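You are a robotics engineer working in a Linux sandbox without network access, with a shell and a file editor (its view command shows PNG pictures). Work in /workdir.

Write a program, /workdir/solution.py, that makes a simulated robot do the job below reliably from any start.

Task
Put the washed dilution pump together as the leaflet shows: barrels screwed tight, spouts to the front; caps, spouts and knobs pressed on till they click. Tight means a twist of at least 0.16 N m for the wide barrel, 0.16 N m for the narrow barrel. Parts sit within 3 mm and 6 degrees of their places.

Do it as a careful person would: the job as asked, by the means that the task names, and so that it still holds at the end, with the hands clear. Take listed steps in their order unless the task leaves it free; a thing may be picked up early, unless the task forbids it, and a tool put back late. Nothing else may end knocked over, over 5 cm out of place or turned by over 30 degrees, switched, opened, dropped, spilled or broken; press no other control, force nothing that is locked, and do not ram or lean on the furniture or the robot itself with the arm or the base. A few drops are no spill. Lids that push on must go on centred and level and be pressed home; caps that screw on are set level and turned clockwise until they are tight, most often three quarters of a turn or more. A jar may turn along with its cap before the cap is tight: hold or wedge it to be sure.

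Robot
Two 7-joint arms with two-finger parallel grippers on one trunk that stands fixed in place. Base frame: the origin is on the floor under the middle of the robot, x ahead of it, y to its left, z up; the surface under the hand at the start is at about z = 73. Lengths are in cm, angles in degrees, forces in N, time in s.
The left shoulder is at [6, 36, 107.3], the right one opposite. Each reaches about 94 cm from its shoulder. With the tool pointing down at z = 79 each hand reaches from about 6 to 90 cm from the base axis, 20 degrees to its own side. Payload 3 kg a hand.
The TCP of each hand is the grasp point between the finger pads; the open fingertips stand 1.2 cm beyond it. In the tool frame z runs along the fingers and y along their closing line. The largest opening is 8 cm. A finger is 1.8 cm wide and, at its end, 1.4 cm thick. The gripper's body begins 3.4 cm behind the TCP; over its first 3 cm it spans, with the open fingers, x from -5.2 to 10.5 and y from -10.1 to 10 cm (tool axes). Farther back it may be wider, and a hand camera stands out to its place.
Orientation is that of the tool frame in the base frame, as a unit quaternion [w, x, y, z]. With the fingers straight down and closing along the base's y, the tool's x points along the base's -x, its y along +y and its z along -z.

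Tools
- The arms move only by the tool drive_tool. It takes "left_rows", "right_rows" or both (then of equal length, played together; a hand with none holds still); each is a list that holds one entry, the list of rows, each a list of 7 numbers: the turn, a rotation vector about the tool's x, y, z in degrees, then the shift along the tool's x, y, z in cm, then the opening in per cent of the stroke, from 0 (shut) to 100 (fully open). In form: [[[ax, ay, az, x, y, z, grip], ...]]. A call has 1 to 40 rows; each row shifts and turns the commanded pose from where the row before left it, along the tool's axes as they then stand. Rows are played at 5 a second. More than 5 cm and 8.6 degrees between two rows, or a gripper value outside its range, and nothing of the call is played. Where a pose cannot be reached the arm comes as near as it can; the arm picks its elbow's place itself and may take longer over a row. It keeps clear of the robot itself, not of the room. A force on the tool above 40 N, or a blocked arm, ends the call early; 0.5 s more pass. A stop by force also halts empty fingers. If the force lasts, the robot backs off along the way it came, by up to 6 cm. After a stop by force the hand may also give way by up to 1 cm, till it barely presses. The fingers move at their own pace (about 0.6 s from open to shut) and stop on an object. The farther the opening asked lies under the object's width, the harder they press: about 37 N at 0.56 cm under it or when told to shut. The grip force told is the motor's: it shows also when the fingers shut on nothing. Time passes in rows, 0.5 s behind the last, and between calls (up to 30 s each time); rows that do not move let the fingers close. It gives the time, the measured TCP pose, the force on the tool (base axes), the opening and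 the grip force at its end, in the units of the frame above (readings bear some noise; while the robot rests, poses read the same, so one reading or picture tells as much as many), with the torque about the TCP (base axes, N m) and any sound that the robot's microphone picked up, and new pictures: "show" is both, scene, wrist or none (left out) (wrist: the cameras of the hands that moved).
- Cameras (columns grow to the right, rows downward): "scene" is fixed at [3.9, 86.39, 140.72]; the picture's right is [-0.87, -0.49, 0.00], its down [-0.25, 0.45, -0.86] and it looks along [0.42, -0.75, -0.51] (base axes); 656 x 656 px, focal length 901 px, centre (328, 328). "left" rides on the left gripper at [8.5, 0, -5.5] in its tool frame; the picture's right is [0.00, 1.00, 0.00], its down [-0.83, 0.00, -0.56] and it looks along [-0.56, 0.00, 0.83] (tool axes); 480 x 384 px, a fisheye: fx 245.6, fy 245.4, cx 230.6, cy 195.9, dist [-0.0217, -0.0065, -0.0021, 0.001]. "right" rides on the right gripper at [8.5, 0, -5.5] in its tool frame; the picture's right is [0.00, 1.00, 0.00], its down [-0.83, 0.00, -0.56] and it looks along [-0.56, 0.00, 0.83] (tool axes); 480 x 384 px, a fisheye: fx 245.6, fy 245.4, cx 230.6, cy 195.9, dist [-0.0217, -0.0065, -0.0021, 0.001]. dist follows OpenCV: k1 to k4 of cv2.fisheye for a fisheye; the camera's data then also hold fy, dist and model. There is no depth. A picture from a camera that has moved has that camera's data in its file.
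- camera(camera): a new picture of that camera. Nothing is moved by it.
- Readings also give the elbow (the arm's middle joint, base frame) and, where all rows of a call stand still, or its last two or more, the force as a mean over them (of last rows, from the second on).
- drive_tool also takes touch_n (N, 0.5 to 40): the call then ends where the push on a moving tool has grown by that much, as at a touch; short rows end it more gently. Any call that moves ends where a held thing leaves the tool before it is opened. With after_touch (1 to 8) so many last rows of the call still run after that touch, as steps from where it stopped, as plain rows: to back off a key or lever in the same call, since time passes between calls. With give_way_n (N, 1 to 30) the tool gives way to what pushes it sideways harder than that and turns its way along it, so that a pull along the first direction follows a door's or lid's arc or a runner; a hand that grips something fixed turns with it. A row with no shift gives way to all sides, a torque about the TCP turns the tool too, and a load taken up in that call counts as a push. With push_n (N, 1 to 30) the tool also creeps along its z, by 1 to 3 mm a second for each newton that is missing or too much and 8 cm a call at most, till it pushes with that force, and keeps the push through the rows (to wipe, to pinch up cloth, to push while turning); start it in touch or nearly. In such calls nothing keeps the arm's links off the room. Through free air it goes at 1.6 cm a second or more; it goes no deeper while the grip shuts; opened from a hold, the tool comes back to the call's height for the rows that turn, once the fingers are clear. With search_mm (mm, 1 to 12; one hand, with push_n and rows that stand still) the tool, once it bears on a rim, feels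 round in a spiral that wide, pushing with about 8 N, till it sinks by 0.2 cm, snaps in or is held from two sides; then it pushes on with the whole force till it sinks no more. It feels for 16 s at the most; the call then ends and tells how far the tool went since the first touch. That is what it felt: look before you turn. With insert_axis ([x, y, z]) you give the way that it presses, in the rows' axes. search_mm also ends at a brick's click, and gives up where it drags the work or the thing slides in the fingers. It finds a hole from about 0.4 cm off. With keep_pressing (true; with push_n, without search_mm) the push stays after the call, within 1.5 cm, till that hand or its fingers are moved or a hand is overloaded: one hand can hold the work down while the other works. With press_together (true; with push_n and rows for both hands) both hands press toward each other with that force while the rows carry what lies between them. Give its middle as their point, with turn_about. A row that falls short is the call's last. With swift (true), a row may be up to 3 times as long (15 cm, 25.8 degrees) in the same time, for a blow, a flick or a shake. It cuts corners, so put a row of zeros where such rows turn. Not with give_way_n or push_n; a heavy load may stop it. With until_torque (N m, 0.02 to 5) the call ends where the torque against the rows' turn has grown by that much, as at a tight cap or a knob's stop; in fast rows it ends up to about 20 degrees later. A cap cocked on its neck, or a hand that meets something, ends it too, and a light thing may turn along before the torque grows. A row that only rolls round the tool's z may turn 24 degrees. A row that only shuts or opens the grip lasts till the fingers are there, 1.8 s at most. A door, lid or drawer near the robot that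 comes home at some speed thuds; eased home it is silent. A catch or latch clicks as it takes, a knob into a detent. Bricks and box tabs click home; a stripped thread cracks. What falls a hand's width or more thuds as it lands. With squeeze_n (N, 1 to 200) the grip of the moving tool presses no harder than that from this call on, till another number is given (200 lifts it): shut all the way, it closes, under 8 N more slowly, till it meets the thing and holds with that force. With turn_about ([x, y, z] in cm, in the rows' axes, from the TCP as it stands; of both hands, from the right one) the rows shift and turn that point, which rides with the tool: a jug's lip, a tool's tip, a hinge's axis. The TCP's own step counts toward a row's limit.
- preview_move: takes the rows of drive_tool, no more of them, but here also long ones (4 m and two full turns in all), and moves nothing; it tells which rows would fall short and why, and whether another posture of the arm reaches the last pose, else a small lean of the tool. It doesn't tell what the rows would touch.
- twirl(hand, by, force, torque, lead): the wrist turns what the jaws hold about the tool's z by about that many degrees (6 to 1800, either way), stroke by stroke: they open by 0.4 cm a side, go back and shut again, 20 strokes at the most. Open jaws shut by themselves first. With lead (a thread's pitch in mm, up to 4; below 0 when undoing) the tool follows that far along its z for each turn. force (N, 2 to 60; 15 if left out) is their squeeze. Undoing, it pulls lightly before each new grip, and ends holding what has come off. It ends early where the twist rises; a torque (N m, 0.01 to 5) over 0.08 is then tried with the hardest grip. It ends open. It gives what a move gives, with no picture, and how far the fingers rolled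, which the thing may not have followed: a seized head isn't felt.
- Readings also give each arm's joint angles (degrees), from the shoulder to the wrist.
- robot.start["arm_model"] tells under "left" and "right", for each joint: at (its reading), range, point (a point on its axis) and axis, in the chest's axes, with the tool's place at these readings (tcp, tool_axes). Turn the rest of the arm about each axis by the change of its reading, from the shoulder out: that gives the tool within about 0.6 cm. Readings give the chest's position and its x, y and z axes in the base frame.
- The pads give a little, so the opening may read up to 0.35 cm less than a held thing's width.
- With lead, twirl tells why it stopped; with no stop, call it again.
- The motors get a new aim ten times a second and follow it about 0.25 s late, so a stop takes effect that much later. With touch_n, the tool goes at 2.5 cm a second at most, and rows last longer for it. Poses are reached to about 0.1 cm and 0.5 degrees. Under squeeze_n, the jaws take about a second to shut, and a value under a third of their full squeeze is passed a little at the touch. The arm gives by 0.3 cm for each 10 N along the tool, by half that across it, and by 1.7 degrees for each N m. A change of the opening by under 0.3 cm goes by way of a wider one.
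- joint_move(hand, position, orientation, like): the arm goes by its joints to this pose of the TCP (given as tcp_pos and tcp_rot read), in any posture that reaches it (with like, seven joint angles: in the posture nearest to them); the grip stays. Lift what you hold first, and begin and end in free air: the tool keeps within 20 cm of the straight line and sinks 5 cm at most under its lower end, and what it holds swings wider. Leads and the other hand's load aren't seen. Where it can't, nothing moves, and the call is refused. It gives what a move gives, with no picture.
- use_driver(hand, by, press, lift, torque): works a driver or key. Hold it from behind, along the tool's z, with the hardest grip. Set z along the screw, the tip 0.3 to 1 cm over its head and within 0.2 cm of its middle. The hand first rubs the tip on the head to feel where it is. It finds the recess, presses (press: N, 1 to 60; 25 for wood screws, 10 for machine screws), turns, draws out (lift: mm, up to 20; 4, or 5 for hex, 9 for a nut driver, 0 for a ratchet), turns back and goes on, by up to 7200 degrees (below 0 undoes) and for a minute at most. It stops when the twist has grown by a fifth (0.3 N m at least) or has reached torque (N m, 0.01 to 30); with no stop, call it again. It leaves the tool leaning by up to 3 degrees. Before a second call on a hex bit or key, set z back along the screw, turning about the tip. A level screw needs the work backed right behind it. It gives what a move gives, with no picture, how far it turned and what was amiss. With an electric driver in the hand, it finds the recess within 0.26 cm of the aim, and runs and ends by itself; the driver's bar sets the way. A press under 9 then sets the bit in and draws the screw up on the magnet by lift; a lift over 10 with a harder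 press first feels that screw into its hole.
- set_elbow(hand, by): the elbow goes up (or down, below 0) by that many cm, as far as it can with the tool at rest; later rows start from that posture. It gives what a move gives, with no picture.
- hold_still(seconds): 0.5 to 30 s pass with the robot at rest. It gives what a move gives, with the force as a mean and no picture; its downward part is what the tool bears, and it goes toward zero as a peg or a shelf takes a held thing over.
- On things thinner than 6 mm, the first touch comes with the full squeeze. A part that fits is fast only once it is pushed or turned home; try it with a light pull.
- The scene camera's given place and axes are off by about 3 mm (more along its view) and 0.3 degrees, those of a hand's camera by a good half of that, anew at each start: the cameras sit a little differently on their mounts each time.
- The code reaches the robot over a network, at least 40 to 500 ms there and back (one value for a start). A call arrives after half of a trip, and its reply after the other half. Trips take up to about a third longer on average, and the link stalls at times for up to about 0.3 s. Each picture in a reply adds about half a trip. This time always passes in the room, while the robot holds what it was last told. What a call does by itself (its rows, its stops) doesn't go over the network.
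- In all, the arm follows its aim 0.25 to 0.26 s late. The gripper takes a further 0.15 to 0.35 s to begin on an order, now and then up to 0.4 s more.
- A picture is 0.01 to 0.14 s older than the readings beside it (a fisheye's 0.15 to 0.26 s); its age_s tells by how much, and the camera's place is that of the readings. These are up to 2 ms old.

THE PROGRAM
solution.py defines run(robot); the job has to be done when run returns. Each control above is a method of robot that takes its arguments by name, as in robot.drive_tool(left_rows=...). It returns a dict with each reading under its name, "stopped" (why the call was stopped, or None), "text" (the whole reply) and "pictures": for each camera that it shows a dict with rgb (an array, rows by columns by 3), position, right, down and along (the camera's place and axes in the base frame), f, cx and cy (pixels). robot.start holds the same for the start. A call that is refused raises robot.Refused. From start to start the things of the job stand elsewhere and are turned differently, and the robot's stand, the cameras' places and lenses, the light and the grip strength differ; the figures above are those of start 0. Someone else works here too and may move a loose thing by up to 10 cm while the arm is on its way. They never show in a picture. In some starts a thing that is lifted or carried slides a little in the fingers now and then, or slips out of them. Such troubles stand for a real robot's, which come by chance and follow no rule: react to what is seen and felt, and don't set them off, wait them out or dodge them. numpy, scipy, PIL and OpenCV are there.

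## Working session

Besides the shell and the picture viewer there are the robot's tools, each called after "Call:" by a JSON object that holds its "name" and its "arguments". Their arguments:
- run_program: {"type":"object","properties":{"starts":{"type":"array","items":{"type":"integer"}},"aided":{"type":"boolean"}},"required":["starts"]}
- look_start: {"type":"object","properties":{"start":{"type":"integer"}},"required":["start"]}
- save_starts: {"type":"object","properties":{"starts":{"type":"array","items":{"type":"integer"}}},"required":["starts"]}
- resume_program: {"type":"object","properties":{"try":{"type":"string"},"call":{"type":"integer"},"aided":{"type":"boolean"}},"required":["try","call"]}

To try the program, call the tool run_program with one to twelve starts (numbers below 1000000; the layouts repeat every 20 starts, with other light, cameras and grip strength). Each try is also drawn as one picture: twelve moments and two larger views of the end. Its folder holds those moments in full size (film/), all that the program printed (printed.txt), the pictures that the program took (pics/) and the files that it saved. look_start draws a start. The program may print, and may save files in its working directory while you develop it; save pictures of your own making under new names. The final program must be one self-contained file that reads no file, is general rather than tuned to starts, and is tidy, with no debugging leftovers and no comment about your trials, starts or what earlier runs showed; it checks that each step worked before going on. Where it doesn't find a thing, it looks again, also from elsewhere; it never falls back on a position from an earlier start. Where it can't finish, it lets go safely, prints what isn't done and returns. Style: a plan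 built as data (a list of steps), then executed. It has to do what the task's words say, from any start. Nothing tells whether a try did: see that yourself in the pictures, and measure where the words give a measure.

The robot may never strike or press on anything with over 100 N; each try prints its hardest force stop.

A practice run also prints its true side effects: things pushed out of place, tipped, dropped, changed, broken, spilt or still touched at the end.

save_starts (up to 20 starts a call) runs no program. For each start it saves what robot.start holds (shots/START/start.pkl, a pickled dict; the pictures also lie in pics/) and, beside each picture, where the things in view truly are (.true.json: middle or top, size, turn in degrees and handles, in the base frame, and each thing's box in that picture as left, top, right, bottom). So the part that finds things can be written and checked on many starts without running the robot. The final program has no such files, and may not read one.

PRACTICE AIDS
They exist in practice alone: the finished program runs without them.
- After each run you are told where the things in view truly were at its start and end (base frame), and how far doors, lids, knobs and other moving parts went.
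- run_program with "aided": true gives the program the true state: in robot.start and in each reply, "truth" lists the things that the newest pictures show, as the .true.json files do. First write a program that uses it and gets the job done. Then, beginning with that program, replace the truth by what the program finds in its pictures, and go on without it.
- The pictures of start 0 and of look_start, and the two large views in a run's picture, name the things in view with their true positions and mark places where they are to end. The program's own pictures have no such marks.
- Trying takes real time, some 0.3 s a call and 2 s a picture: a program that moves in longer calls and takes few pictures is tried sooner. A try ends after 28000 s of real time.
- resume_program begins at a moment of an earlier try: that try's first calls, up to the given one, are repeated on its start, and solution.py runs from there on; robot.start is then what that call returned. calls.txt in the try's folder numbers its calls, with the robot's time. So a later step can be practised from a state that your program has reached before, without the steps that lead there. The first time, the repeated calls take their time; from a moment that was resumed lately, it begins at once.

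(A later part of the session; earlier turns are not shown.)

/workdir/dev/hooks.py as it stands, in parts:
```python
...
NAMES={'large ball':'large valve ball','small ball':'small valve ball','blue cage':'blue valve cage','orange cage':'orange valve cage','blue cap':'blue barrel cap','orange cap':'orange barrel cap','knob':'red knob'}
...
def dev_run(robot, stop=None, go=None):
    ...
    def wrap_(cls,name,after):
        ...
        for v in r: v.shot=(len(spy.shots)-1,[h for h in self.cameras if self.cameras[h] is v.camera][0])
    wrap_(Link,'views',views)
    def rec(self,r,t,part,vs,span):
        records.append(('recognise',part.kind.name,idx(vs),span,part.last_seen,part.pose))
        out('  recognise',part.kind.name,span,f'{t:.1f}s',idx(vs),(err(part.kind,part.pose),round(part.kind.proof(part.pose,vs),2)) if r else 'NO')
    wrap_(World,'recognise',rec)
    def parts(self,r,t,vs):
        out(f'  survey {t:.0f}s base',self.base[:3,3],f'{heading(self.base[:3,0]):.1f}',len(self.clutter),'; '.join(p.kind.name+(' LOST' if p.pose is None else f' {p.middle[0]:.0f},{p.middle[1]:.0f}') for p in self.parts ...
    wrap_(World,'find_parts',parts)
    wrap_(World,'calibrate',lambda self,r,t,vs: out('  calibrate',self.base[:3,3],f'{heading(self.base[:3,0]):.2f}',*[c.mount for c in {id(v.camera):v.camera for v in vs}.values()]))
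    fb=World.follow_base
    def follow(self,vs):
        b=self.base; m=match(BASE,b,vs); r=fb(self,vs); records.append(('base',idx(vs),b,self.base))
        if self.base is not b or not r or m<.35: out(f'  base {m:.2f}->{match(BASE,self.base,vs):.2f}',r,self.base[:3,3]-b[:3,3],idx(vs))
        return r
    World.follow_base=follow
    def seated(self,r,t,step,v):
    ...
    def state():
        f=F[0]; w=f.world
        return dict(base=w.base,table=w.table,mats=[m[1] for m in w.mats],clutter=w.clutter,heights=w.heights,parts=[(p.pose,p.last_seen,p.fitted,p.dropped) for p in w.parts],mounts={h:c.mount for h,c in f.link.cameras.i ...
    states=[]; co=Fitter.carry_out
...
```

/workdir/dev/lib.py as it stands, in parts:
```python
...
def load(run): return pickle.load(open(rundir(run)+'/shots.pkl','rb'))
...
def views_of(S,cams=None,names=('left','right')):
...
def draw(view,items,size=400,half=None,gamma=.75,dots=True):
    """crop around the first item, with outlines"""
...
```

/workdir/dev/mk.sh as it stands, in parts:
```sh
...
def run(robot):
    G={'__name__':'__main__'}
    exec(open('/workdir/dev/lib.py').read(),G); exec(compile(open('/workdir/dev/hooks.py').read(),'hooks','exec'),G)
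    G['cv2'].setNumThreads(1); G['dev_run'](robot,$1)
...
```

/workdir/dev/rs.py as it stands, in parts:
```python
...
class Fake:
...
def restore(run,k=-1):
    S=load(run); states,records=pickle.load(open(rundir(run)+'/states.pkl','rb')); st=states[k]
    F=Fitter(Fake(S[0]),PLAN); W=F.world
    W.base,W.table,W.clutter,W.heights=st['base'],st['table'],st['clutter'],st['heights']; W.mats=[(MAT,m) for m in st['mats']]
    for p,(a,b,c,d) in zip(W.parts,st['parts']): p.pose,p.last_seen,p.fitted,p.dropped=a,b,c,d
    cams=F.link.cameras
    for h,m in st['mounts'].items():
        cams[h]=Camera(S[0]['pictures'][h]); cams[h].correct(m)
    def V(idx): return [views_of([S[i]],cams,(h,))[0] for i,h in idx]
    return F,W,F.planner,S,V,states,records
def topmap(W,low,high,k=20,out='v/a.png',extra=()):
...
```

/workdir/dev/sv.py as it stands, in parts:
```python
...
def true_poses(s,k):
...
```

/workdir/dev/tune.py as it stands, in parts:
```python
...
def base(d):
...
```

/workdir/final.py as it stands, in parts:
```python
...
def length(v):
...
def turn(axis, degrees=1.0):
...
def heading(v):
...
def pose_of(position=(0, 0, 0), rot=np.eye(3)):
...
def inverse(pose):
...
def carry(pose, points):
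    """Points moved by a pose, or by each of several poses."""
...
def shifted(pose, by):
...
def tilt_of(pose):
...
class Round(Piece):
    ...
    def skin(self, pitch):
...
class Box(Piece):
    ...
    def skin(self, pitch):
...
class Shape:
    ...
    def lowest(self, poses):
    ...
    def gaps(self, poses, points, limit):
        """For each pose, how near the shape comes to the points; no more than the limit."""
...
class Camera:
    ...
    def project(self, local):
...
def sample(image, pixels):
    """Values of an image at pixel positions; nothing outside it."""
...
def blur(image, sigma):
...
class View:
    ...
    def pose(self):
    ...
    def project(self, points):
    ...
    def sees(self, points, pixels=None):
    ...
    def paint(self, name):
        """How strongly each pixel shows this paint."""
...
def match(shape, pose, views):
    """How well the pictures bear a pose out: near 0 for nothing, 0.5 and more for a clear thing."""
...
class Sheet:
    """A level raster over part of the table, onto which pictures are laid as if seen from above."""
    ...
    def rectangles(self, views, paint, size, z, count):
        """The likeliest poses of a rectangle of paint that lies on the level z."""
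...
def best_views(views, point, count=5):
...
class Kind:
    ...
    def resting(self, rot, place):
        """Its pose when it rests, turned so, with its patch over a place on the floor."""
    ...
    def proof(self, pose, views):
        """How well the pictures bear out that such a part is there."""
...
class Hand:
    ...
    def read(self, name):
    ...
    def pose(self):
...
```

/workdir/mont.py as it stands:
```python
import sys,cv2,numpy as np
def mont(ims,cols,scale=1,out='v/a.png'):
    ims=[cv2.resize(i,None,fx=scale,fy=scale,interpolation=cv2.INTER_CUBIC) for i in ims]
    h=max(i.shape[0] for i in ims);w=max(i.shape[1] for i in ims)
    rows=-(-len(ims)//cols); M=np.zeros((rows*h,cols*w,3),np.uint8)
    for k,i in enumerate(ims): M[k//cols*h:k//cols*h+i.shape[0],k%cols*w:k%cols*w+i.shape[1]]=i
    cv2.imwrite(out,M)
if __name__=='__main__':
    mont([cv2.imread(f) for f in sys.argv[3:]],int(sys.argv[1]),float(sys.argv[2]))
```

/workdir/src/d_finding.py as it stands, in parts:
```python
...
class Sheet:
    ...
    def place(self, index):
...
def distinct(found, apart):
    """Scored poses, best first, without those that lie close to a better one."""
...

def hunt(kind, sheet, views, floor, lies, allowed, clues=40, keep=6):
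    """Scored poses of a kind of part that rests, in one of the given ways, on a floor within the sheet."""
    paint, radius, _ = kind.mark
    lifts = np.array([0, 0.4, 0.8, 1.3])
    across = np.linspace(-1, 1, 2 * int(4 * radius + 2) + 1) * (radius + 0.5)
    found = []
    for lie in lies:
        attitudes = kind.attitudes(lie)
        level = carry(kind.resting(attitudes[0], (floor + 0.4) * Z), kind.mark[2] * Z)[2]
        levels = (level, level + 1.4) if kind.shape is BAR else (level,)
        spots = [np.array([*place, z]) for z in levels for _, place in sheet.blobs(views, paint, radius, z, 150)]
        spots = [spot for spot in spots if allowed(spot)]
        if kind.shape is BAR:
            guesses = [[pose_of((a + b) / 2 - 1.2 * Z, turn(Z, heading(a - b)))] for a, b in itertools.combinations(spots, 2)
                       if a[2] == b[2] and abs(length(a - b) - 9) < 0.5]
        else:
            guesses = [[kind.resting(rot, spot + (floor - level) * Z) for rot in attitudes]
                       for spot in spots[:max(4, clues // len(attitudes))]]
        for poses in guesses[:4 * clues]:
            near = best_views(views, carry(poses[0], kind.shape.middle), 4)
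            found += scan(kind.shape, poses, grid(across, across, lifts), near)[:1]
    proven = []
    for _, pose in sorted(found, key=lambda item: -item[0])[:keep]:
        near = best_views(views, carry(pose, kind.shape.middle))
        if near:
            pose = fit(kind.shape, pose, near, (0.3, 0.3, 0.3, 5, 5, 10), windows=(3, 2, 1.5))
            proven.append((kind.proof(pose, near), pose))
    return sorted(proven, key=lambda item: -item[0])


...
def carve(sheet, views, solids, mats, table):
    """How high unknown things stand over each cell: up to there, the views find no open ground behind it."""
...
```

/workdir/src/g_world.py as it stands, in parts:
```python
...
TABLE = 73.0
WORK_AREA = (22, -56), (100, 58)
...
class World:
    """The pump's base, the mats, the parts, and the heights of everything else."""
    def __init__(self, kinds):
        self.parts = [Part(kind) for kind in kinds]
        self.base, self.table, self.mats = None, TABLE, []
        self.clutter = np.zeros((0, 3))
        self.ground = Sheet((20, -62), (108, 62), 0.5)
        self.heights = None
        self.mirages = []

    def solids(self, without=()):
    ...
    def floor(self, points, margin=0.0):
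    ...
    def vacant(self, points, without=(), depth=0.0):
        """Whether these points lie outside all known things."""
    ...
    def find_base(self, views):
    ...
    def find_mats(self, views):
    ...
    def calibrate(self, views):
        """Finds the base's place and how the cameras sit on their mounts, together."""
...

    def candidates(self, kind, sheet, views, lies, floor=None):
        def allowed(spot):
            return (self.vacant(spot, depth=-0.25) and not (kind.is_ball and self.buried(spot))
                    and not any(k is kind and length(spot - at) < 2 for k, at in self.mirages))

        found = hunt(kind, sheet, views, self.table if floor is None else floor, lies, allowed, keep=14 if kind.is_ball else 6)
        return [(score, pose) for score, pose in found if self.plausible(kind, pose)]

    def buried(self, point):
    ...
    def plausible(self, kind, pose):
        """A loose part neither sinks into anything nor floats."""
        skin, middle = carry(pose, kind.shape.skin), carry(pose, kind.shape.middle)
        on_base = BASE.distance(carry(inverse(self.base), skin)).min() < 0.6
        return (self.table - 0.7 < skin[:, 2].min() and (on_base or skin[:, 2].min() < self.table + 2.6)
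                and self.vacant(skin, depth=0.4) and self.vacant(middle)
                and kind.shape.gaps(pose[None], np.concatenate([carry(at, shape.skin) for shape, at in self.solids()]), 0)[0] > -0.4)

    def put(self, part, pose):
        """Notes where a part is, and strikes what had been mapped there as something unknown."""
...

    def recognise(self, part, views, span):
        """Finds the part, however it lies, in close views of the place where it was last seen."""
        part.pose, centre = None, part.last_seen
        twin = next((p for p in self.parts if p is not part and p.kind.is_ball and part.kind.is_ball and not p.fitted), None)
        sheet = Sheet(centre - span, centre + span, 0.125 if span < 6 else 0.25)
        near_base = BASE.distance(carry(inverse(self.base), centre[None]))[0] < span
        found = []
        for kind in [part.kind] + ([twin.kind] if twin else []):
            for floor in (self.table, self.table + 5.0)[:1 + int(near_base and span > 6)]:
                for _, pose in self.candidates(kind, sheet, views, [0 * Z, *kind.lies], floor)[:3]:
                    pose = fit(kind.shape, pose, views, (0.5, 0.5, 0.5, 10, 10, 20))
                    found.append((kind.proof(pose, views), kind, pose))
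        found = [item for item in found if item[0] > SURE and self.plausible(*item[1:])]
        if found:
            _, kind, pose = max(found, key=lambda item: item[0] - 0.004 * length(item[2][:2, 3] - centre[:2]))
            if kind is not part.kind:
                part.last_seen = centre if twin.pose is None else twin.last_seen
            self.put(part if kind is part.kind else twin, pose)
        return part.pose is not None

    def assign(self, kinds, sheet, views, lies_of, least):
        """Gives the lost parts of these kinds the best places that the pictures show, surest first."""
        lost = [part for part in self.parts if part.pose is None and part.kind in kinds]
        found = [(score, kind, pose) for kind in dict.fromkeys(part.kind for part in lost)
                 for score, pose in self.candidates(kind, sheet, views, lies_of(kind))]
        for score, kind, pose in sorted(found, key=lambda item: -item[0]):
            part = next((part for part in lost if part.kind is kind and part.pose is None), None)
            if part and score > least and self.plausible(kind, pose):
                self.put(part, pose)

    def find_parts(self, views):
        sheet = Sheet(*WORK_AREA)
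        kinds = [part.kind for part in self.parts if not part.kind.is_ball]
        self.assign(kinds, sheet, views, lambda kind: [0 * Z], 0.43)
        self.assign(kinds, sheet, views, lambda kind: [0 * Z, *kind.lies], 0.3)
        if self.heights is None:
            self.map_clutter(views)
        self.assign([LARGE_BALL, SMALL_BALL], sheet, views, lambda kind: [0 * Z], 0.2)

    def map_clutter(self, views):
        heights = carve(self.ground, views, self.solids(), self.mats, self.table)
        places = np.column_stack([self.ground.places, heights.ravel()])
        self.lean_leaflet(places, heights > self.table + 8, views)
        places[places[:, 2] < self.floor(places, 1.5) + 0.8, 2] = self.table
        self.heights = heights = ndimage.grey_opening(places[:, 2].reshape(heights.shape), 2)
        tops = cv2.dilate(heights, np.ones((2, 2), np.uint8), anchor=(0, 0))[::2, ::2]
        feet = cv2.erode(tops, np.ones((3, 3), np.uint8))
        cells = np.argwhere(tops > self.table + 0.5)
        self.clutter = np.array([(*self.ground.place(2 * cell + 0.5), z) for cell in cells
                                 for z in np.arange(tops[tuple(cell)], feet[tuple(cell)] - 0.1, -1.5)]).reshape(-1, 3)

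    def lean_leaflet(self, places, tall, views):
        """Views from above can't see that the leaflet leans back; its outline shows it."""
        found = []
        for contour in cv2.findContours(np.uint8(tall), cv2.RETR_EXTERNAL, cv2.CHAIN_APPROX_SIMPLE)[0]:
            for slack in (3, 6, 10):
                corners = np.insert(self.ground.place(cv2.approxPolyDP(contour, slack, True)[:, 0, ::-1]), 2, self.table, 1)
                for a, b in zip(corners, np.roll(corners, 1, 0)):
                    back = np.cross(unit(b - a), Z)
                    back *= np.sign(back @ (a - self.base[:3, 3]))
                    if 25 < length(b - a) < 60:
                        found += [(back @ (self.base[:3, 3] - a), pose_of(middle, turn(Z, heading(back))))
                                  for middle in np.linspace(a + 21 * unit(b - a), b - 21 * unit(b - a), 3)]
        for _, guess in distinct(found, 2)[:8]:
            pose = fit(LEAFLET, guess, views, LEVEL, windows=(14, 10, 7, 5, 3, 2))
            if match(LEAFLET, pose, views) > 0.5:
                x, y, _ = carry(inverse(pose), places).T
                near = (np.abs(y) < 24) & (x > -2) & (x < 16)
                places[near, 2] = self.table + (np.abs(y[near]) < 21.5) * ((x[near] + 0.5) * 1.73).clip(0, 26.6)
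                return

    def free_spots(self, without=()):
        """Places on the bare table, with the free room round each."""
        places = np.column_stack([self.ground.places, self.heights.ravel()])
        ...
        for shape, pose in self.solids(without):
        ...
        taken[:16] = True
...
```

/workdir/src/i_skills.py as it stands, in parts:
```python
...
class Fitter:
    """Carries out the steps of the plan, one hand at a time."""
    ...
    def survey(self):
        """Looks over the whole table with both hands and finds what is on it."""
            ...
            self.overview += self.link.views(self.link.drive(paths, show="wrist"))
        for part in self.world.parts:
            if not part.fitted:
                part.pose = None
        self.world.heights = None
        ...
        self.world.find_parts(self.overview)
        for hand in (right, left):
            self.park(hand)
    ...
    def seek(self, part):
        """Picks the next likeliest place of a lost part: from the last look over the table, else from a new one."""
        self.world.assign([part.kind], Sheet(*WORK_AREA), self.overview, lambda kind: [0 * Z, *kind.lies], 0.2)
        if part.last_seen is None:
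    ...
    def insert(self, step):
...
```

```bash
cd /workdir && python3 - <<'E'
s=open('src/g_world.py').read()
old=s[s.index("    def find_parts(self, views):"):s.index("    def map_clutter")]
new='''    def survey(self, views):
        """Finds everything anew in views of the whole table."""
        for part in self.parts:
            if not part.fitted:
                part.pose = part.last_seen = None
        self.find_base(views)
        self.calibrate(views)
        self.find_mats(views)
        sheet, kinds = Sheet(*WORK_AREA), [part.kind for part in self.parts if not part.kind.is_ball]
        self.assign(kinds, sheet, views, 0.43, upright=True)
        self.assign(kinds, sheet, views, 0.3)
        self.map_clutter(views)
        for kind in (LARGE_BALL, SMALL_BALL):
            self.assign([kind], sheet, views, 0.2)

'''
s=s.replace(old,new)
s=s.replace("def assign(self, kinds, sheet, views, lies_of, least):","def assign(self, kinds, sheet, views, least, upright=False):").replace("self.candidates(kind, sheet, views, lies_of(kind))]","self.candidates(kind, sheet, views, [0 * Z] if upright else [0 * Z, *kind.lies])]")
s=s.replace("near = (np.abs(y) < 24) & (x > -2) & (x < 16)","near = (np.abs(y) < 24 + 0.5 * x) & (x > -2) & (x < 16)")
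open('src/g_world.py','w').write(s)
s=open('src/i_skills.py').read()
old=s[s.index("        for part in self.world.parts:\n            if not part.fitted:\n                part.pose = None"):s.index("        for hand in (right, left):")]
s=s.replace(old,"        self.world.survey(self.overview)\n").replace("self.overview, lambda kind: [0 * Z, *kind.lies], 0.2)","self.overview, 0.2)")
open('src/i_skills.py','w').write(s)
s=open('dev/hooks.py').read().replace("wrap_(World,'find_parts',parts)","wrap_(World,'survey',parts)"); open('dev/hooks.py','w').write(s)
E
cat >> dev/rs.py <<'E'
SURVEYS={**{s:'014' for s in (1,3,4,6,7,10,11,12)},**{s:'015' for s in (13,15,16,17,18,19)},5:'013',0:'010',2:'010',8:'010'}
def survey_views(s):
    S=load(f'{SURVEYS[s]}_start{s}'); cams={}
    return S,views_of(S,cams)[2:14]
def true_things(s,k): return [t for t in start_truth(s) if t['name']==NAMES.get(k.name,k.name)]
def save_world(W,f): pickle.dump((W.base,W.table,[m[1] for m in W.mats],W.clutter,W.heights,[p.pose for p in W.parts]),open(f,'wb'))
def load_world(s):
    S=load(f'{SURVEYS[s]}_start{s}'); F=Fitter(Fake(S[0]),PLAN); W=F.world
    W.base,W.table,m,W.clutter,W.heights,poses=pickle.load(open(f'v/w{s}.pkl','rb')); W.mats=[(MAT,a) for a in m]
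    for p,q in zip(W.parts,poses):
        if q is not None: W.put(p,q)
    return F,W,F.planner
E
cat > ts.py <<'E'
from dev.rs import *
cv2.setNumThreads(1)
tt={}
c0=World.candidates
def cand(self,k,*a,**kw):
    t=time.time(); r=c0(self,k,*a,**kw); tt[k.name]=tt.get(k.name,0)+time.time()-t; return r
World.candidates=cand
for s in map(int,sys.argv[1:]):
    S,vs=survey_views(s); W=World([st.kind for st in PLAN]); t=time.time(); tt.clear()
    W.survey(vs); save_world(W,f'v/w{s}.pkl'); bad=[]
    for p in W.parts:
        if p.pose is None: bad.append(p.kind.name+' LOST'); continue
        T=min(true_things(s,p.kind),key=lambda t:length(t['centre']-p.middle)); e=p.middle-T['centre']
        if length(e)>(.6 if p.kind.shape is not SPOUT else .9) or (abs(tilt_of(p.pose)-T['tilt'])>12 and not p.kind.is_ball): bad.append(f"{p.kind.name} {np.round(e,1)} tilt {tilt_of(p.pose):.0f}/{T['tilt']}")
    print(s,f'{time.time()-t:.0f}s',{k:round(v) for k,v in tt.items() if v>5},len(W.mats),len(W.clutter),bad,flush=True)
    topmap(W,(20,-60),(108,62),4,f'v/m{s}.png')
E
export OMP_NUM_THREADS=1; (python3 ts.py 0 1 2 3 4 5 6 7 8 > o1.txt 2>&1 &) ; python3 ts.py 10 11 12 13 15 16 17 18 19 > o2.txt 2>&1; sleep 15; cat o1.txt o2.txt
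```

```text
0 52s {'wide barrel': 5, 'narrow barrel': 5, 'wide plunger': 6} 2 8542 ['knob [-0.1 -0.1 -0. ] tilt 1/180']
1 32s {} 2 9397 ['knob [-0.1  0.1 -0.1] tilt 2/180']
2 48s {'spout': 6} 2 6125 ['wide barrel [-18.6  17.9  -1. ] tilt 0/0', 'wide plunger [ 0.8 -0.1  0.1] tilt 1/15', 'spout [ 0.  -0.5 -1. ] tilt 3/4']
3 40s {} 2 8457 ['spout [ 0.1 -0.3 -1. ] tilt 2/4']
4 63s {'wide plunger': 5, 'spout': 8, 'handle bar': 7} 2 8948 ['small ball LOST', 'orange cage [-0.3 -0.1  0.4] tilt 3/108', 'spout [ 0.1 -0.2 -1.1] tilt 1/4']
5 83s {'wide barrel': 5, 'wide plunger': 6, 'blue cap': 5, 'orange cap': 6, 'spout': 13, 'handle bar': 7} 2 9398 ['spout [ 0.2 -0.3 -1.1] tilt 1/4', 'spout [ 0.  -0.4 -0.8] tilt 2/4']
6 94s {'wide barrel': 6, 'narrow barrel': 5, 'wide plunger': 7, 'orange cap': 5, 'spout': 28, 'handle bar': 8} 2 10049 ['small ball [0.1 0.1 0.7] tilt 0/0', 'spout [ 0.2 -0.1 -1. ] tilt 0/4']
7 55s {'narrow barrel': 6, 'wide plunger': 6, 'spout': 6} 2 10033 ['wide barrel [-22.1  30.1  -1. ] tilt 1/0', 'spout [ 0.1 -0.3 -0.9] tilt 4/4', 'spout [ 0.  -0.3 -1.1] tilt 1/4']
8 60s {'spout': 6, 'handle bar': 5} 2 8086 ['blue cage [0.  0.1 0.3] tilt 3/128', 'orange cap [-0.1  0.2 -0. ] tilt 9/24', 'spout [ 0.1 -0.  -0.9] tilt 1/4', 'spout [-0.  -0.3 -0.9] tilt 4/4']
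10 51s {} 2 7544 ['wide plunger [ 1.  -0.   0.4] tilt 3/23', 'knob [ 0.1  0.  -0.1] tilt 4/83']
11 30s {} 2 8550 ['spout [ 0.1 -0.3 -1. ] tilt 2/4', 'spout [-0.  -0.3 -0.9] tilt 3/4']
12 55s {'spout': 7} 2 9698 []
13 57s {'handle bar': 5} 2 8635 ['spout [ 0.1 -0.3 -0.9] tilt 4/4', 'spout [ 0.2 -0.3 -1.1] tilt 0/4']
15 74s {'blue cage': 6, 'narrow barrel': 6, 'wide plunger': 6, 'blue cap': 5, 'orange cap': 5, 'spout': 9, 'handle bar': 6} 2 8892 ['blue cage [ 0.2  0.  -0.1] tilt 4/58', 'spout [ 0.1 -0.3 -0.9] tilt 4/4', 'spout [-0.1 -0.3 -1. ] tilt 1/4']
16 77s {'wide plunger': 7, 'spout': 10, 'handle bar': 8} 2 7950 ['spout [ 0.  -0.2 -1. ] tilt 1/4', 'spout [-0.3 -0.3 -0.9] tilt 1/4']
17 68s {'blue cage': 5, 'wide barrel': 6, 'narrow barrel': 8, 'wide plunger': 6, 'spout': 6, 'handle bar': 5} 2 7953 ['orange cap [-0.1  0.1 -0.1] tilt 7/22', 'spout [ 0.2 -0.4 -0.9] tilt 2/4', 'handle bar [10.8 17.7 -1.8] tilt 12/0']
18 53s {'spout': 5} 2 9039 ['wide plunger [0.  0.8 0.2] tilt 2/17', 'spout [-26.2   4.8  -1. ] tilt 3/4', 'spout [-25.7  11.1  -1. ] tilt 3/4', 'knob [ 0.   0.  -0.1] tilt 2/180', 'knob [ 0.1 -0.  -0.2] tilt 6/149']
19 57s {'wide plunger': 6, 'spout': 7, 'handle bar': 5} 2 8533 ['wide barrel [-4.8 25.4 -0.6] tilt 1/0', 'orange cap [-0.1 -0.  -0. ] tilt 8/23', 'spout [ 0.1 -0.3 -1. ] tilt 1/4']
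```

```bash
cd /workdir && cat > t2.py <<'E'
from dev.rs import *
ims=[]
for s,k in ((2,WIDE_BARREL),(7,WIDE_BARREL),(19,WIDE_BARREL),(17,BAR_KIND),(18,SPOUT_KIND),(4,SMALL_BALL)):
    F,W,P=load_world(s); S,vs=survey_views(s); W.calibrate(vs)
    for p in W.parts:
        if p.kind is k: p.pose=None
    T=true_poses(s,k)[0]; mid=carry(T,k.shape.middle); near=best_views(vs,mid)
    if k is SPOUT_KIND: pass
    Pf=fit(k.shape,T,near,(0.3, 0.3, 0.3, 5, 5, 10), windows=(3, 2, 1.5))
    print(s,k.name,mid,round(k.proof(Pf,near),2),W.plausible(k,Pf),W.buried(mid),[(round(float(sc),2),np.round(carry(p,k.shape.middle),1).tolist()) for sc,p in W.candidates(k,Sheet(*WORK_AREA),vs,[0*Z])[:5]])
    ims+=[draw(v,[(k.shape,Pf)],250,half=None if not k.is_ball else 40) for v in (near*2)[:5]]
mont(ims,5,1)
E
OMP_NUM_THREADS=1 python3 t2.py | sed 's/np.float[0-9]*//g'
```

```text
2 wide barrel [64.  22.7 78. ] 0.53 True True [(0.57, [45.4, 40.6, 77.0]), (0.51, [63.9, 22.6, 77.5]), (0.27, [74.7, 27.4, 77.2]), (0.24, [78.9, -34.8, 77.3]), (0.23, [73.9, 38.7, 78.0])]
7 wide barrel [66.7  4.3 78. ] 0.55 True True [(0.55, [44.6, 34.4, 77.0]), (0.54, [66.6, 4.3, 77.4]), (0.32, [74.9, 17.4, 77.5]), (0.28, [79.7, -43.1, 77.5]), (0.24, [85.9, 18.1, 77.4])]
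19 wide barrel [66.4  7.2 78. ] 0.59 True True [(0.57, [66.4, 7.3, 77.5]), (0.32, [74.9, 17.4, 77.6]), (0.31, [79.1, -43.1, 78.7]), (0.2, [85.9, 18.1, 77.5]), (0.19, [73.9, 29.1, 78.4])]
17 handle bar [ 83.4 -25.6  75.2] 0.49 True False [(0.49, [83.4, -25.6, 75.2]), (0.49, [94.2, -7.9, 73.4]), (0.47, [93.7, -9.6, 74.8]), (0.46, [98.3, 53.0, 73.8]), (0.35, [97.7, 52.0, 74.6])]
18 spout [ 75.  -21.3  77.2] 0.52 True False [(0.61, [31.3, 19.9, 76.3]), (0.52, [31.8, 26.3, 76.2]), (0.5, [75.0, -21.3, 77.3]), (0.48, [57.6, 15.5, 76.3])]
4 small ball [75.3 -0.3 74.4] 0.09 True False [(0.11, [84.4, -14.7, 74.1]), (0.1, [75.4, -0.3, 73.9]), (0.08, [95.7, 48.1, 74.9]), (0.04, [98.6, 47.9, 74.8]), (0.01, [80.8, -27.4, 73.7])]
```

View /workdir/v/a.png

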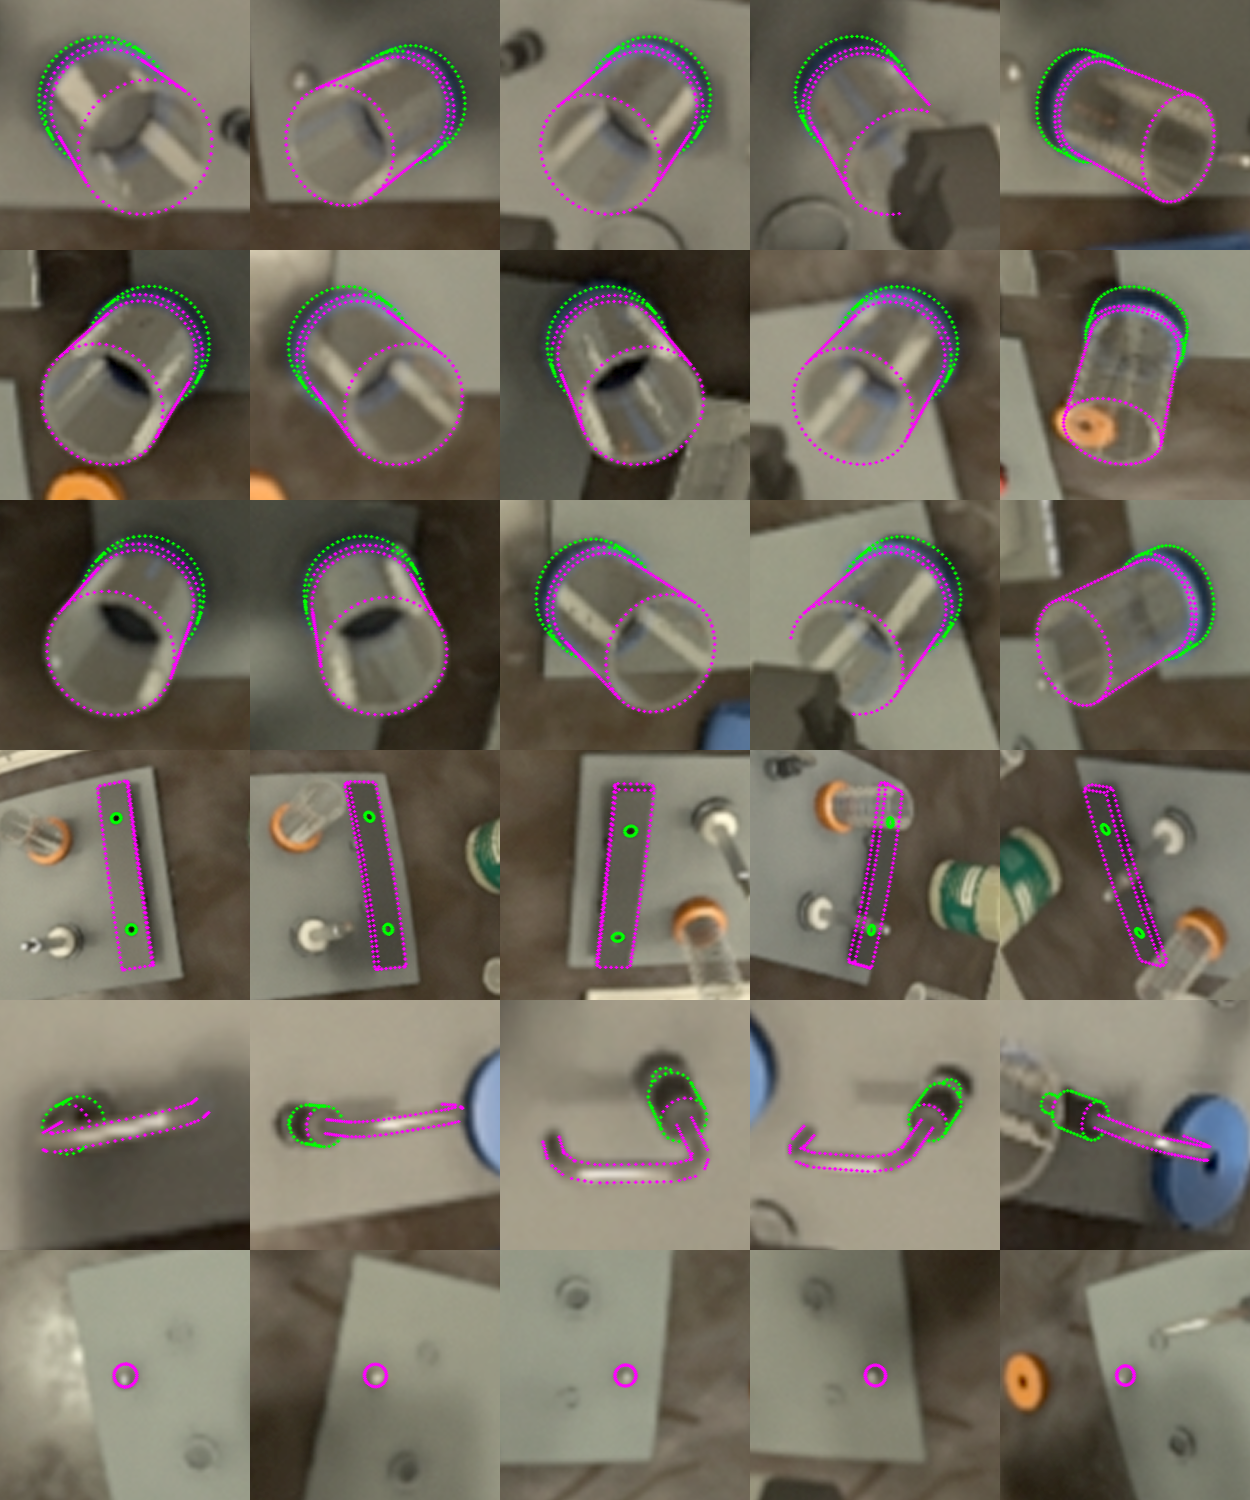

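```bash
cd /workdir && cat > t2.py <<'E'
from dev.rs import *
F,W,P=load_world(18); S,vs=survey_views(18); W.calibrate(vs)
for p in W.parts: p.pose=None
f0=fit; ims=[]
import lib
def ff(shape,pose,*a,**k):
    r=f0(shape,pose,*a,**k)
    if shape is LEAFLET: print(pose[:3,3],heading(pose[:3,0]),r[:3,3],heading(r[:3,0]),match(shape,r,vs)); ims.append(r)
    return r
lib.fit=ff
W.map_clutter(vs)
mont([draw(v,[(LEAFLET,ims[0])],400) for v in vs[:8]],4,1)
E
OMP_NUM_THREADS=1 python3 t2.py
```

```text
[49.48 15.08 72.96] -169.7778313663639 [49.55 14.69 72.86] -170.16769188100295 0.08210913337921344
[48.5  20.5  72.96] -169.7778313663639 [48.49 20.7  72.65] -170.26969126957064 0.0628457079021099
[47.52 25.92 72.96] -169.7778313663639 [47.68 25.51 72.68] -170.53310182131347 0.08840292932144449
[33.69 13.69 72.96] -175.7321066997092 [33.57 13.82 73.27] -175.89304063547237 -0.026098788627655266
[34.    9.5  72.96] -175.7321066997092 [34.16  9.62 73.48] -174.99888637645125 -0.002385577349167814
[34.31  5.31 72.96] -175.7321066997092 [34.62  5.41 73.33] -175.4896706687838 0.014676468564483158
```

View /workdir/v/a.png

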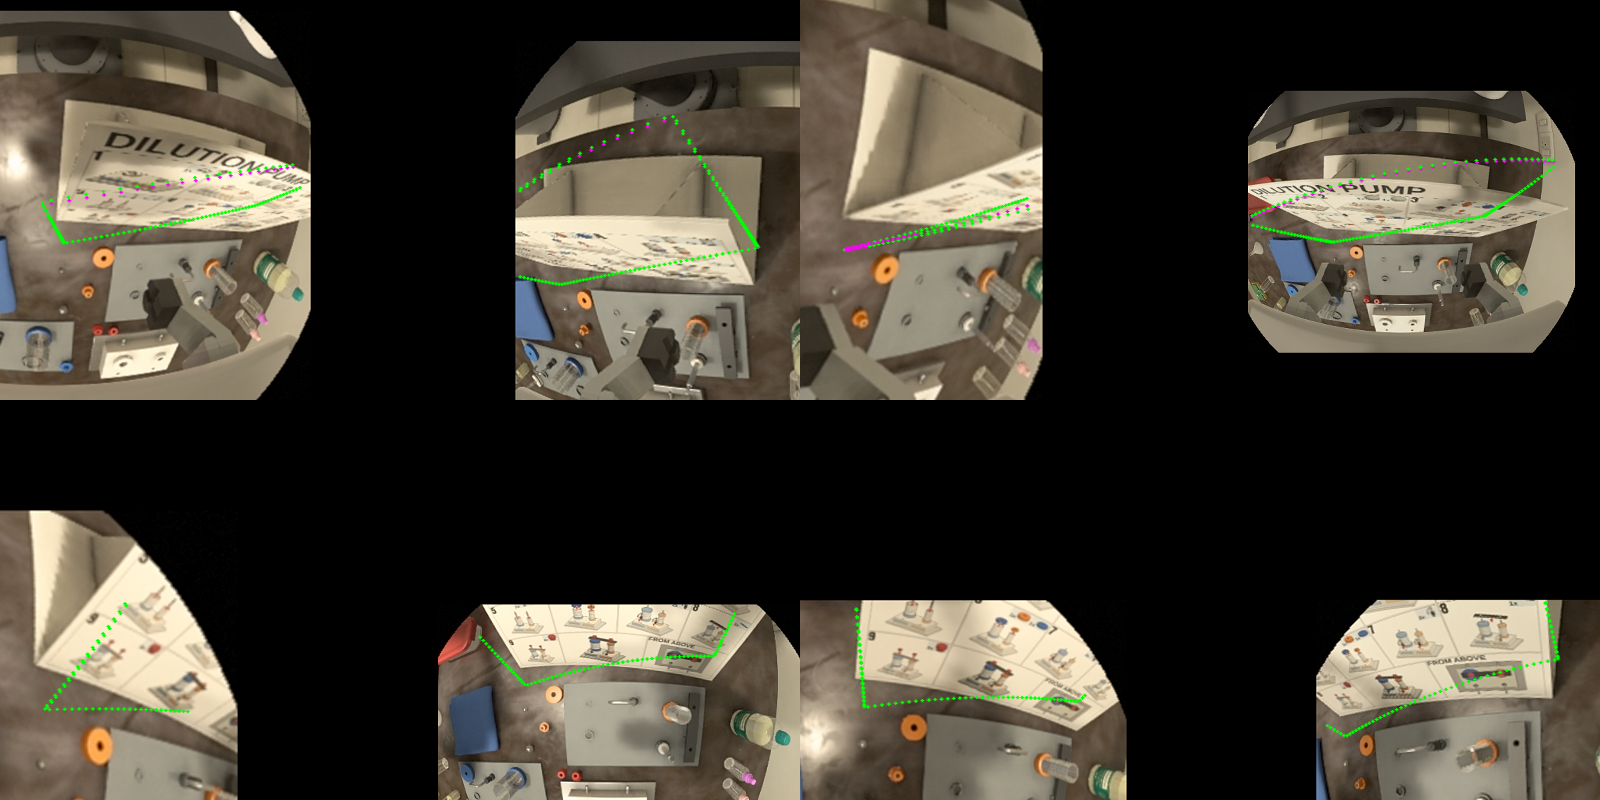

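```bash
cd /workdir && cat > t2.py <<'E'
from dev.rs import *
for s in map(int,sys.argv[1:]):
    F,W,P=load_world(s); S,vs=survey_views(s); t=time.time(); out=[]
    for sc,foot in Sheet((15,-50),(115,50),0.5).rectangles(vs,'white',(17,42),W.table+.3,3):
        for side in (0,180):
            g=foot@pose_of(rot=turn(Z,side))@pose_of((-8.5,0,-.3)); p=fit(LEAFLET,g,vs,LEVEL,windows=(10,7,5,3,2))
            out.append((round(match(LEAFLET,p,vs),2),round(sc,2),np.round(g[:2,3],1).tolist(),np.round(p[:3,3],1).tolist(),round(heading(p[:3,0]))))
    print(s,f'{time.time()-t:.0f}s',sorted(out)[::-1][:2],flush=True)
E
export OMP_NUM_THREADS=1; (python3 t2.py 0 1 2 3 4 5 6 7 8 > o1.txt 2>&1 &) ; python3 t2.py 10 11 12 13 15 16 17 18 19 > o2.txt 2>&1; sleep 5; cat o1.txt o2.txt | sed 's/np.float[0-9]*//g'
```

```text
0 4s [((0.77), 0.8, [87.2, -13.8], [86.5, -13.4, 72.4], 0), ((0.22), 0.67, [63.8, -18.4], [63.3, -18.3, 72.4], -5)]
1 5s [((0.87), 0.73, [87.3, -6.3], [86.7, -6.2, 72.7], -3), ((0.18), 0.63, [45.8, 17.2], [45.7, 17.4, 72.9], -1)]
2 4s [((0.88), 0.67, [93.3, -0.3], [92.7, -0.5, 72.9], -3), ((0.3), 0.67, [69.2, -13.2], [68.5, -13.1, 72.9], 0)]
3 3s [((0.29), 0.72, [73.8, -18.8], [73.6, -18.9, 72.9], -1), ((0.28), 0.7, [74.2, -7.2], [73.6, -7.2, 73.0], 0)]
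4 4s [((0.85), 0.71, [88.3, -9.2], [87.4, -9.6, 73.0], 2), ((0.2), 0.67, [64.2, -19.8], [64.0, -19.7, 72.4], 0)]
5 3s [((0.9), 0.76, [83.8, -3.7], [84.2, -3.5, 72.8], 2), ((0.27), 0.71, [62.8, -18.8], [62.3, -18.7, 72.6], -2)]
6 3s [((0.88), 0.76, [84.8, -16.8], [84.7, -16.4, 73.3], 0), ((0.16), 0.64, [45.8, 7.8], [45.7, 7.7, 73.2], 2)]
7 4s [((0.19), 0.69, [69.8, -11.8], [69.4, -11.7, 73.1], -3), ((0.12), 0.72, [51.8, 24.2], [51.6, 23.8, 73.0], -2)]
8 5s [((0.84), 0.8, [86.8, -10.8], [86.3, -10.9, 72.8], -2), ((0.2), 0.64, [63.8, -18.8], [63.6, -18.9, 72.7], -3)]
10 5s [((0.83), 0.74, [85.2, 1.8], [85.1, 1.8, 72.8], 0), ((0.17), 0.61, [64.2, -19.8], [64.0, -19.7, 72.4], 0)]
11 5s [((0.87), 0.69, [87.8, -6.2], [87.2, -6.5, 72.9], 3), ((0.15), 0.65, [64.2, -19.2], [64.1, -19.2, 72.2], 0)]
12 4s [((0.82), 0.78, [83.2, -4.2], [83.7, -4.5, 73.2], 0), ((0.18), 0.66, [47.8, 16.4], [47.6, 15.9, 73.0], 6)]
13 3s [((0.28), 0.66, [68.3, -9.2], [67.8, -8.9, 72.9], 2), ((0.22), 0.7, [68.8, 13.7], [69.0, 13.6, 72.6], 180)]
15 4s [((0.25), 0.68, [67.8, -7.7], [67.6, -7.7, 73.2], 2), ((0.21), 0.64, [51.8, 13.8], [51.3, 13.7, 72.9], 0)]
16 3s [((0.33), 0.69, [74.2, -19.2], [73.5, -19.1, 73.0], 0), ((0.23), 0.65, [56.8, 29.8], [56.1, 29.7, 72.7], 0)]
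17 3s [((0.34), 0.68, [75.3, -19.3], [74.7, -19.2, 72.6], -2), ((0.24), 0.64, [56.8, 29.2], [56.1, 29.3, 72.7], 0)]
18 4s [((0.36), 0.77, [49.2, 13.4], [49.7, 13.3, 72.4], 174), ((0.3), 0.81, [71.8, -24.8], [71.2, -24.8, 72.6], 0)]
19 4s [((0.87), 0.67, [92.8, -4.3], [92.2, -4.3, 73.2], -3), ((0.25), 0.74, [69.2, -12.2], [68.6, -11.9, 73.1], -1)]
```

```bash
cd /workdir && python3 - <<'E'
s=open('src/g_world.py').read()
old=s[s.index("    def survey(self, views):"):s.index("    def free_spots")]
new='''    def survey(self, views):
        """Finds everything anew in views of the whole table."""
        for part in self.parts:
            if not part.fitted:
                part.pose = part.last_seen = None
        self.find_base(views)
        self.calibrate(views)
        self.find_mats(views)
        self.find_leaflet(views)
        self.clutter = self.clutter[:0]
        sheet, kinds = Sheet(*WORK_AREA), [part.kind for part in self.parts if not part.kind.is_ball]
        self.assign(kinds, sheet, views, 0.43, upright=True)
        self.assign(kinds, sheet, views, 0.3)
        self.map_clutter(views)
        for kind in (LARGE_BALL, SMALL_BALL):
            self.assign([kind], sheet, views, 0.05)

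    def find_leaflet(self, views):
        """The leaflet's foot lies on the border of something tall, and it faces the pump."""
        tall = ndimage.binary_opening(carve(self.ground, views, self.solids(), self.mats, self.table) > self.table + 8, iterations=8)
        border = (ndimage.binary_dilation(tall) & ~ndimage.binary_erosion(tall, iterations=5, border_value=1))[::3, ::3]
        feet = np.insert(self.ground.place(3 * np.argwhere(border)), 2, self.table, 1)
        yaws = heading(feet - self.base[:3, 3])[:, None] + np.arange(-40, 41, 4)
        guesses = pose_of(feet[:, None], turn(Z, yaws)).reshape(-1, 4, 4)
        self.leaflet = None
        for _, guess in distinct([(score, pose) for score, pose in zip(bright_sheet(guesses, views), guesses) if score > 0.2], 3)[:3]:
            pose = fit(LEAFLET, guess, views, LEVEL, windows=(10, 7, 5, 3, 2))
            if self.leaflet is None and match(LEAFLET, pose, views) > 0.5:
                self.leaflet = pose

    def under_leaflet(self, points, margin=0.0):
        """For each point: how far it lies behind the leaflet's foot and to its side, and whether the leaflet hides it."""
        x, y, _ = np.moveaxis(carry(inverse(self.leaflet), points), -1, 0)
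        return x, np.abs(y), (np.abs(y) < 21 + margin * (1 + x / 4)) & (x > -margin) & (x < 20)

    def map_clutter(self, views):
        heights = carve(self.ground, views, self.solids(), self.mats, self.table)
        places = np.column_stack([self.ground.places, heights.ravel()])
        if self.leaflet is not None:
            behind, aside, hidden = self.under_leaflet(places, 2.5)
            places[hidden, 2] = self.table + ((aside < 21.5) * ((behind + 0.5) * 1.73).clip(0, 26.6))[hidden]
        places[places[:, 2] < self.floor(places, 1.5) + 0.8, 2] = self.table
        self.heights = heights = ndimage.grey_opening(places[:, 2].reshape(heights.shape), 2)
        tops = cv2.dilate(heights, np.ones((2, 2), np.uint8), anchor=(0, 0))[::2, ::2]
        feet = cv2.erode(tops, np.ones((3, 3), np.uint8))
        cells = np.argwhere(tops > self.table + 0.5)
        self.clutter = np.array([(*self.ground.place(2 * cell + 0.5), z) for cell in cells
                                 for z in np.arange(tops[tuple(cell)], feet[tuple(cell)] - 0.1, -1.5)]).reshape(-1, 3)

'''
s=s.replace(old,new)
s=s.replace("self.base, self.table, self.mats = None, TABLE, []","self.base, self.table, self.mats, self.leaflet = None, TABLE, [], None")
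s=s.replace('''            return (self.vacant(spot, depth=-0.25) and not (kind.is_ball and self.buried(spot))
''','''            return (self.vacant(spot, depth=-0.25) and not (kind.is_ball and self.buried(spot))
                    and (self.leaflet is None or not self.under_leaflet(spot)[2])
''')
s=s.replace('''        found = hunt(kind, sheet, views, self.table if floor is None else floor, lies, allowed, keep=14 if kind.is_ball else 6)
''','''        found = hunt(kind, sheet, views, self.table + raised, lies, allowed, lambda spot: self.floor(spot[None], -1.0)[0] + raised)
''').replace("def candidates(self, kind, sheet, views, lies, floor=None):","def candidates(self, kind, sheet, views, lies, raised=0.0):")
s=s.replace('''            for floor in (self.table, self.table + 5.0)[:1 + int(near_base and span > 6)]:
                for _, pose in self.candidates(kind, sheet, views, [0 * Z, *kind.lies], floor)[:3]:
                    pose = fit(kind.shape, pose, views, (0.5, 0.5, 0.5, 10, 10, 20))
''','''            for raised in (0.0, 5.0)[:1 + int(near_base and span > 6)]:
                for _, pose in self.candidates(kind, sheet, views, [0 * Z, *kind.lies], raised)[:3]:
                    pose = self.refit(kind, pose, views)
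''')
s=s.replace('''    def recognise(self, part''','''    def refit(self, kind, pose, views, spread=1.0):
        """Fits a loose part to the views, without letting it sink into what it rests on."""
        pose = fit(kind.shape, pose, views, spread * np.array([0.5, 0.5, 0.5, 10, 10, 20]))
        gap = kind.shape.lowest(pose) - self.floor(carry(pose, kind.shape.middle)[None], -0.5)[0]
        if gap < -0.1 or kind.is_ball and gap < 0.35:
            pose = fit(kind.shape, shifted(pose, -gap * Z), views, (0.3, 0.3, 0.005, 3, 3, 5), windows=(3, 2, 1.5))
        return pose

    def recognise(self, part''')
s=s.replace('''        return (self.table - 0.7 < skin[:, 2].min() and (on_base or skin[:, 2].min() < self.table + 2.6)
                and self.vacant(skin, depth=0.4) and self.vacant(middle)
                and kind.shape.gaps(pose[None], np.concatenate([carry(at, shape.skin) for shape, at in self.solids()]), 0)[0] > -0.4)
''','''        others = np.concatenate([carry(at, np.vstack([shape.skin, shape.middle])) for shape, at in self.solids()])
        return (self.table - 0.7 < skin[:, 2].min() and (on_base or skin[:, 2].min() < self.table + 2.6)
                and self.vacant(skin, depth=0.4) and self.vacant(middle) and kind.shape.gaps(pose[None], others, 0)[0] > -0.4)
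''')
open('src/g_world.py','w').write(s)
s=open('src/d_finding.py').read()
s=s.replace('''def hunt(kind, sheet, views, floor, lies, allowed, clues=40, keep=6):
    """Scored poses of a kind of part that rests, in one of the given ways, on a floor within the sheet."""''','''def bright_sheet(poses, views):
    """For each pose of the leaflet, from -1 to 1: is it brighter just inside its outline than just outside?"""
    rim = np.array([(0, y, 0) for y in range(-20, 21, 4)] + [(0, y, z) for y in (-21, 21) for z in range(1, 29, 4)], float)
    inward = np.where(rim[:, 2:] == 0, Z, -np.sign(rim[:, 1:2]) * Y)
    total = count = 1e-6
    for view in views:
        points = [carry(poses @ LEAFLET.pieces[0].at, rim + side * inward) for side in (1.2, -1.2)]
        pixels = [view.project(p) for p in points]
        inner, outer = (sample(blur(view.paint("white"), 1.5), p) for p in pixels)
        seen = view.sees(points[0], pixels[0]) & view.sees(points[1], pixels[1])
        total, count = total + np.sum(seen * np.tanh(2 * (inner - outer)), 1), count + seen.sum(1)
    return total / np.maximum(count, 60)


def hunt(kind, sheet, views, floor, lies, allowed, floor_at, clues=40):
    """Scored poses of a kind of part that rests, in one of the given ways, on about this floor within the sheet."""''')
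s=s.replace("kind.resting(rot, spot + (floor - level) * Z) for rot in attitudes]","kind.resting(rot, np.array([*spot[:2], floor_at(spot)])) for rot in attitudes]")
s=s.replace("sorted(found, key=lambda item: -item[0])[:keep]:","sorted(found, key=lambda item: -item[0])[:14 if kind.is_ball else 6]:")
open('src/d_finding.py','w').write(s)
s=open('dev/rs.py').read()
s=s.replace("W.clutter,W.heights,[p.pose for p in W.parts]),open(f,'wb'))","W.clutter,W.heights,[p.pose for p in W.parts],W.leaflet),open(f,'wb'))").replace("W.clutter,W.heights,poses=pickle.load(open(f'v/w{s}.pkl','rb'))","W.clutter,W.heights,poses,W.leaflet=pickle.load(open(f'v/w{s}.pkl','rb'))").replace("W.base,W.table,W.clutter,W.heights=st['base'],","W.leaflet=st.get('leaflet'); W.base,W.table,W.clutter,W.heights=st['base'],")
open('dev/rs.py','w').write(s)
s=open('dev/hooks.py').read().replace("dict(base=w.base,","dict(leaflet=w.leaflet,base=w.base,"); open('dev/hooks.py','w').write(s)
s=open('ts.py').read().replace("len(W.clutter),bad","len(W.clutter),W.leaflet is not None and np.round(W.leaflet[:3,3]),bad"); open('ts.py','w').write(s)
E
export OMP_NUM_THREADS=1; (python3 ts.py 0 1 2 3 4 5 6 7 8 > o1.txt 2>&1 &) ; timeout 570 python3 ts.py 18 10 11 12 13 15 16 17 19 > o2.txt 2>&1;  cat o1.txt o2.txt
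```

```text
0 32s {} 2 8545 [ 86. -13.  73.] ['knob [-0.1 -0.1 -0. ] tilt 1/180']
1 33s {} 2 9051 [87. -6. 73.] ['knob [-0.1  0.1 -0.1] tilt 2/180']
2 32s {} 2 5932 [93. -1. 73.] ['wide plunger [ 0.8 -0.1  0.1] tilt 1/15']
3 35s {} 2 8153 [97. -7. 73.] []
4 34s {} 2 8625 [ 87. -10.  73.] ['small ball [  9.1 -14.4  -0.3] tilt 0/0', 'orange cage [-0.3 -0.1  0.4] tilt 3/108']
5 32s {} 2 9372 [84. -3. 73.] []
6 32s {} 2 10192 [ 85. -12.  73.] ['small ball [0.1 0.1 0.7] tilt 0/0']
7 35s {} 2 9384 [ 65. -58.  72.] []
18 30s {} 2 8434 [50. 14. 73.] ['wide plunger [0.  0.8 0.2] tilt 2/17', 'knob [ 0.   0.  -0.1] tilt 2/180', 'knob [ 0.1 -0.  -0.2] tilt 6/149']
10 32s {} 2 7622 [85.  2. 73.] ['wide plunger [ 1.  -0.   0.4] tilt 3/23', 'knob [ 0.1  0.  -0.1] tilt 4/83']
11 33s {} 2 8319 [87. -6. 73.] []
12 34s {} 2 9461 [84. -5. 73.] []
13 34s {} 2 8618 [92. -6. 73.] []
15 31s {} 2 8891 [ 92. -15.  73.] ['blue cage [ 0.2  0.  -0.1] tilt 4/58']
16 32s {} 2 7860 [96. -6. 73.] []
17 34s {} 2 7722 [ 43. -53.  72.] ['orange cap [-0.1  0.1 -0.1] tilt 7/22', 'handle bar [10.8 17.7 -1.8] tilt 12/0']
19 32s {} 2 8605 [92. -4. 73.] ['orange cap [-0.1 -0.  -0. ] tilt 8/23']
```

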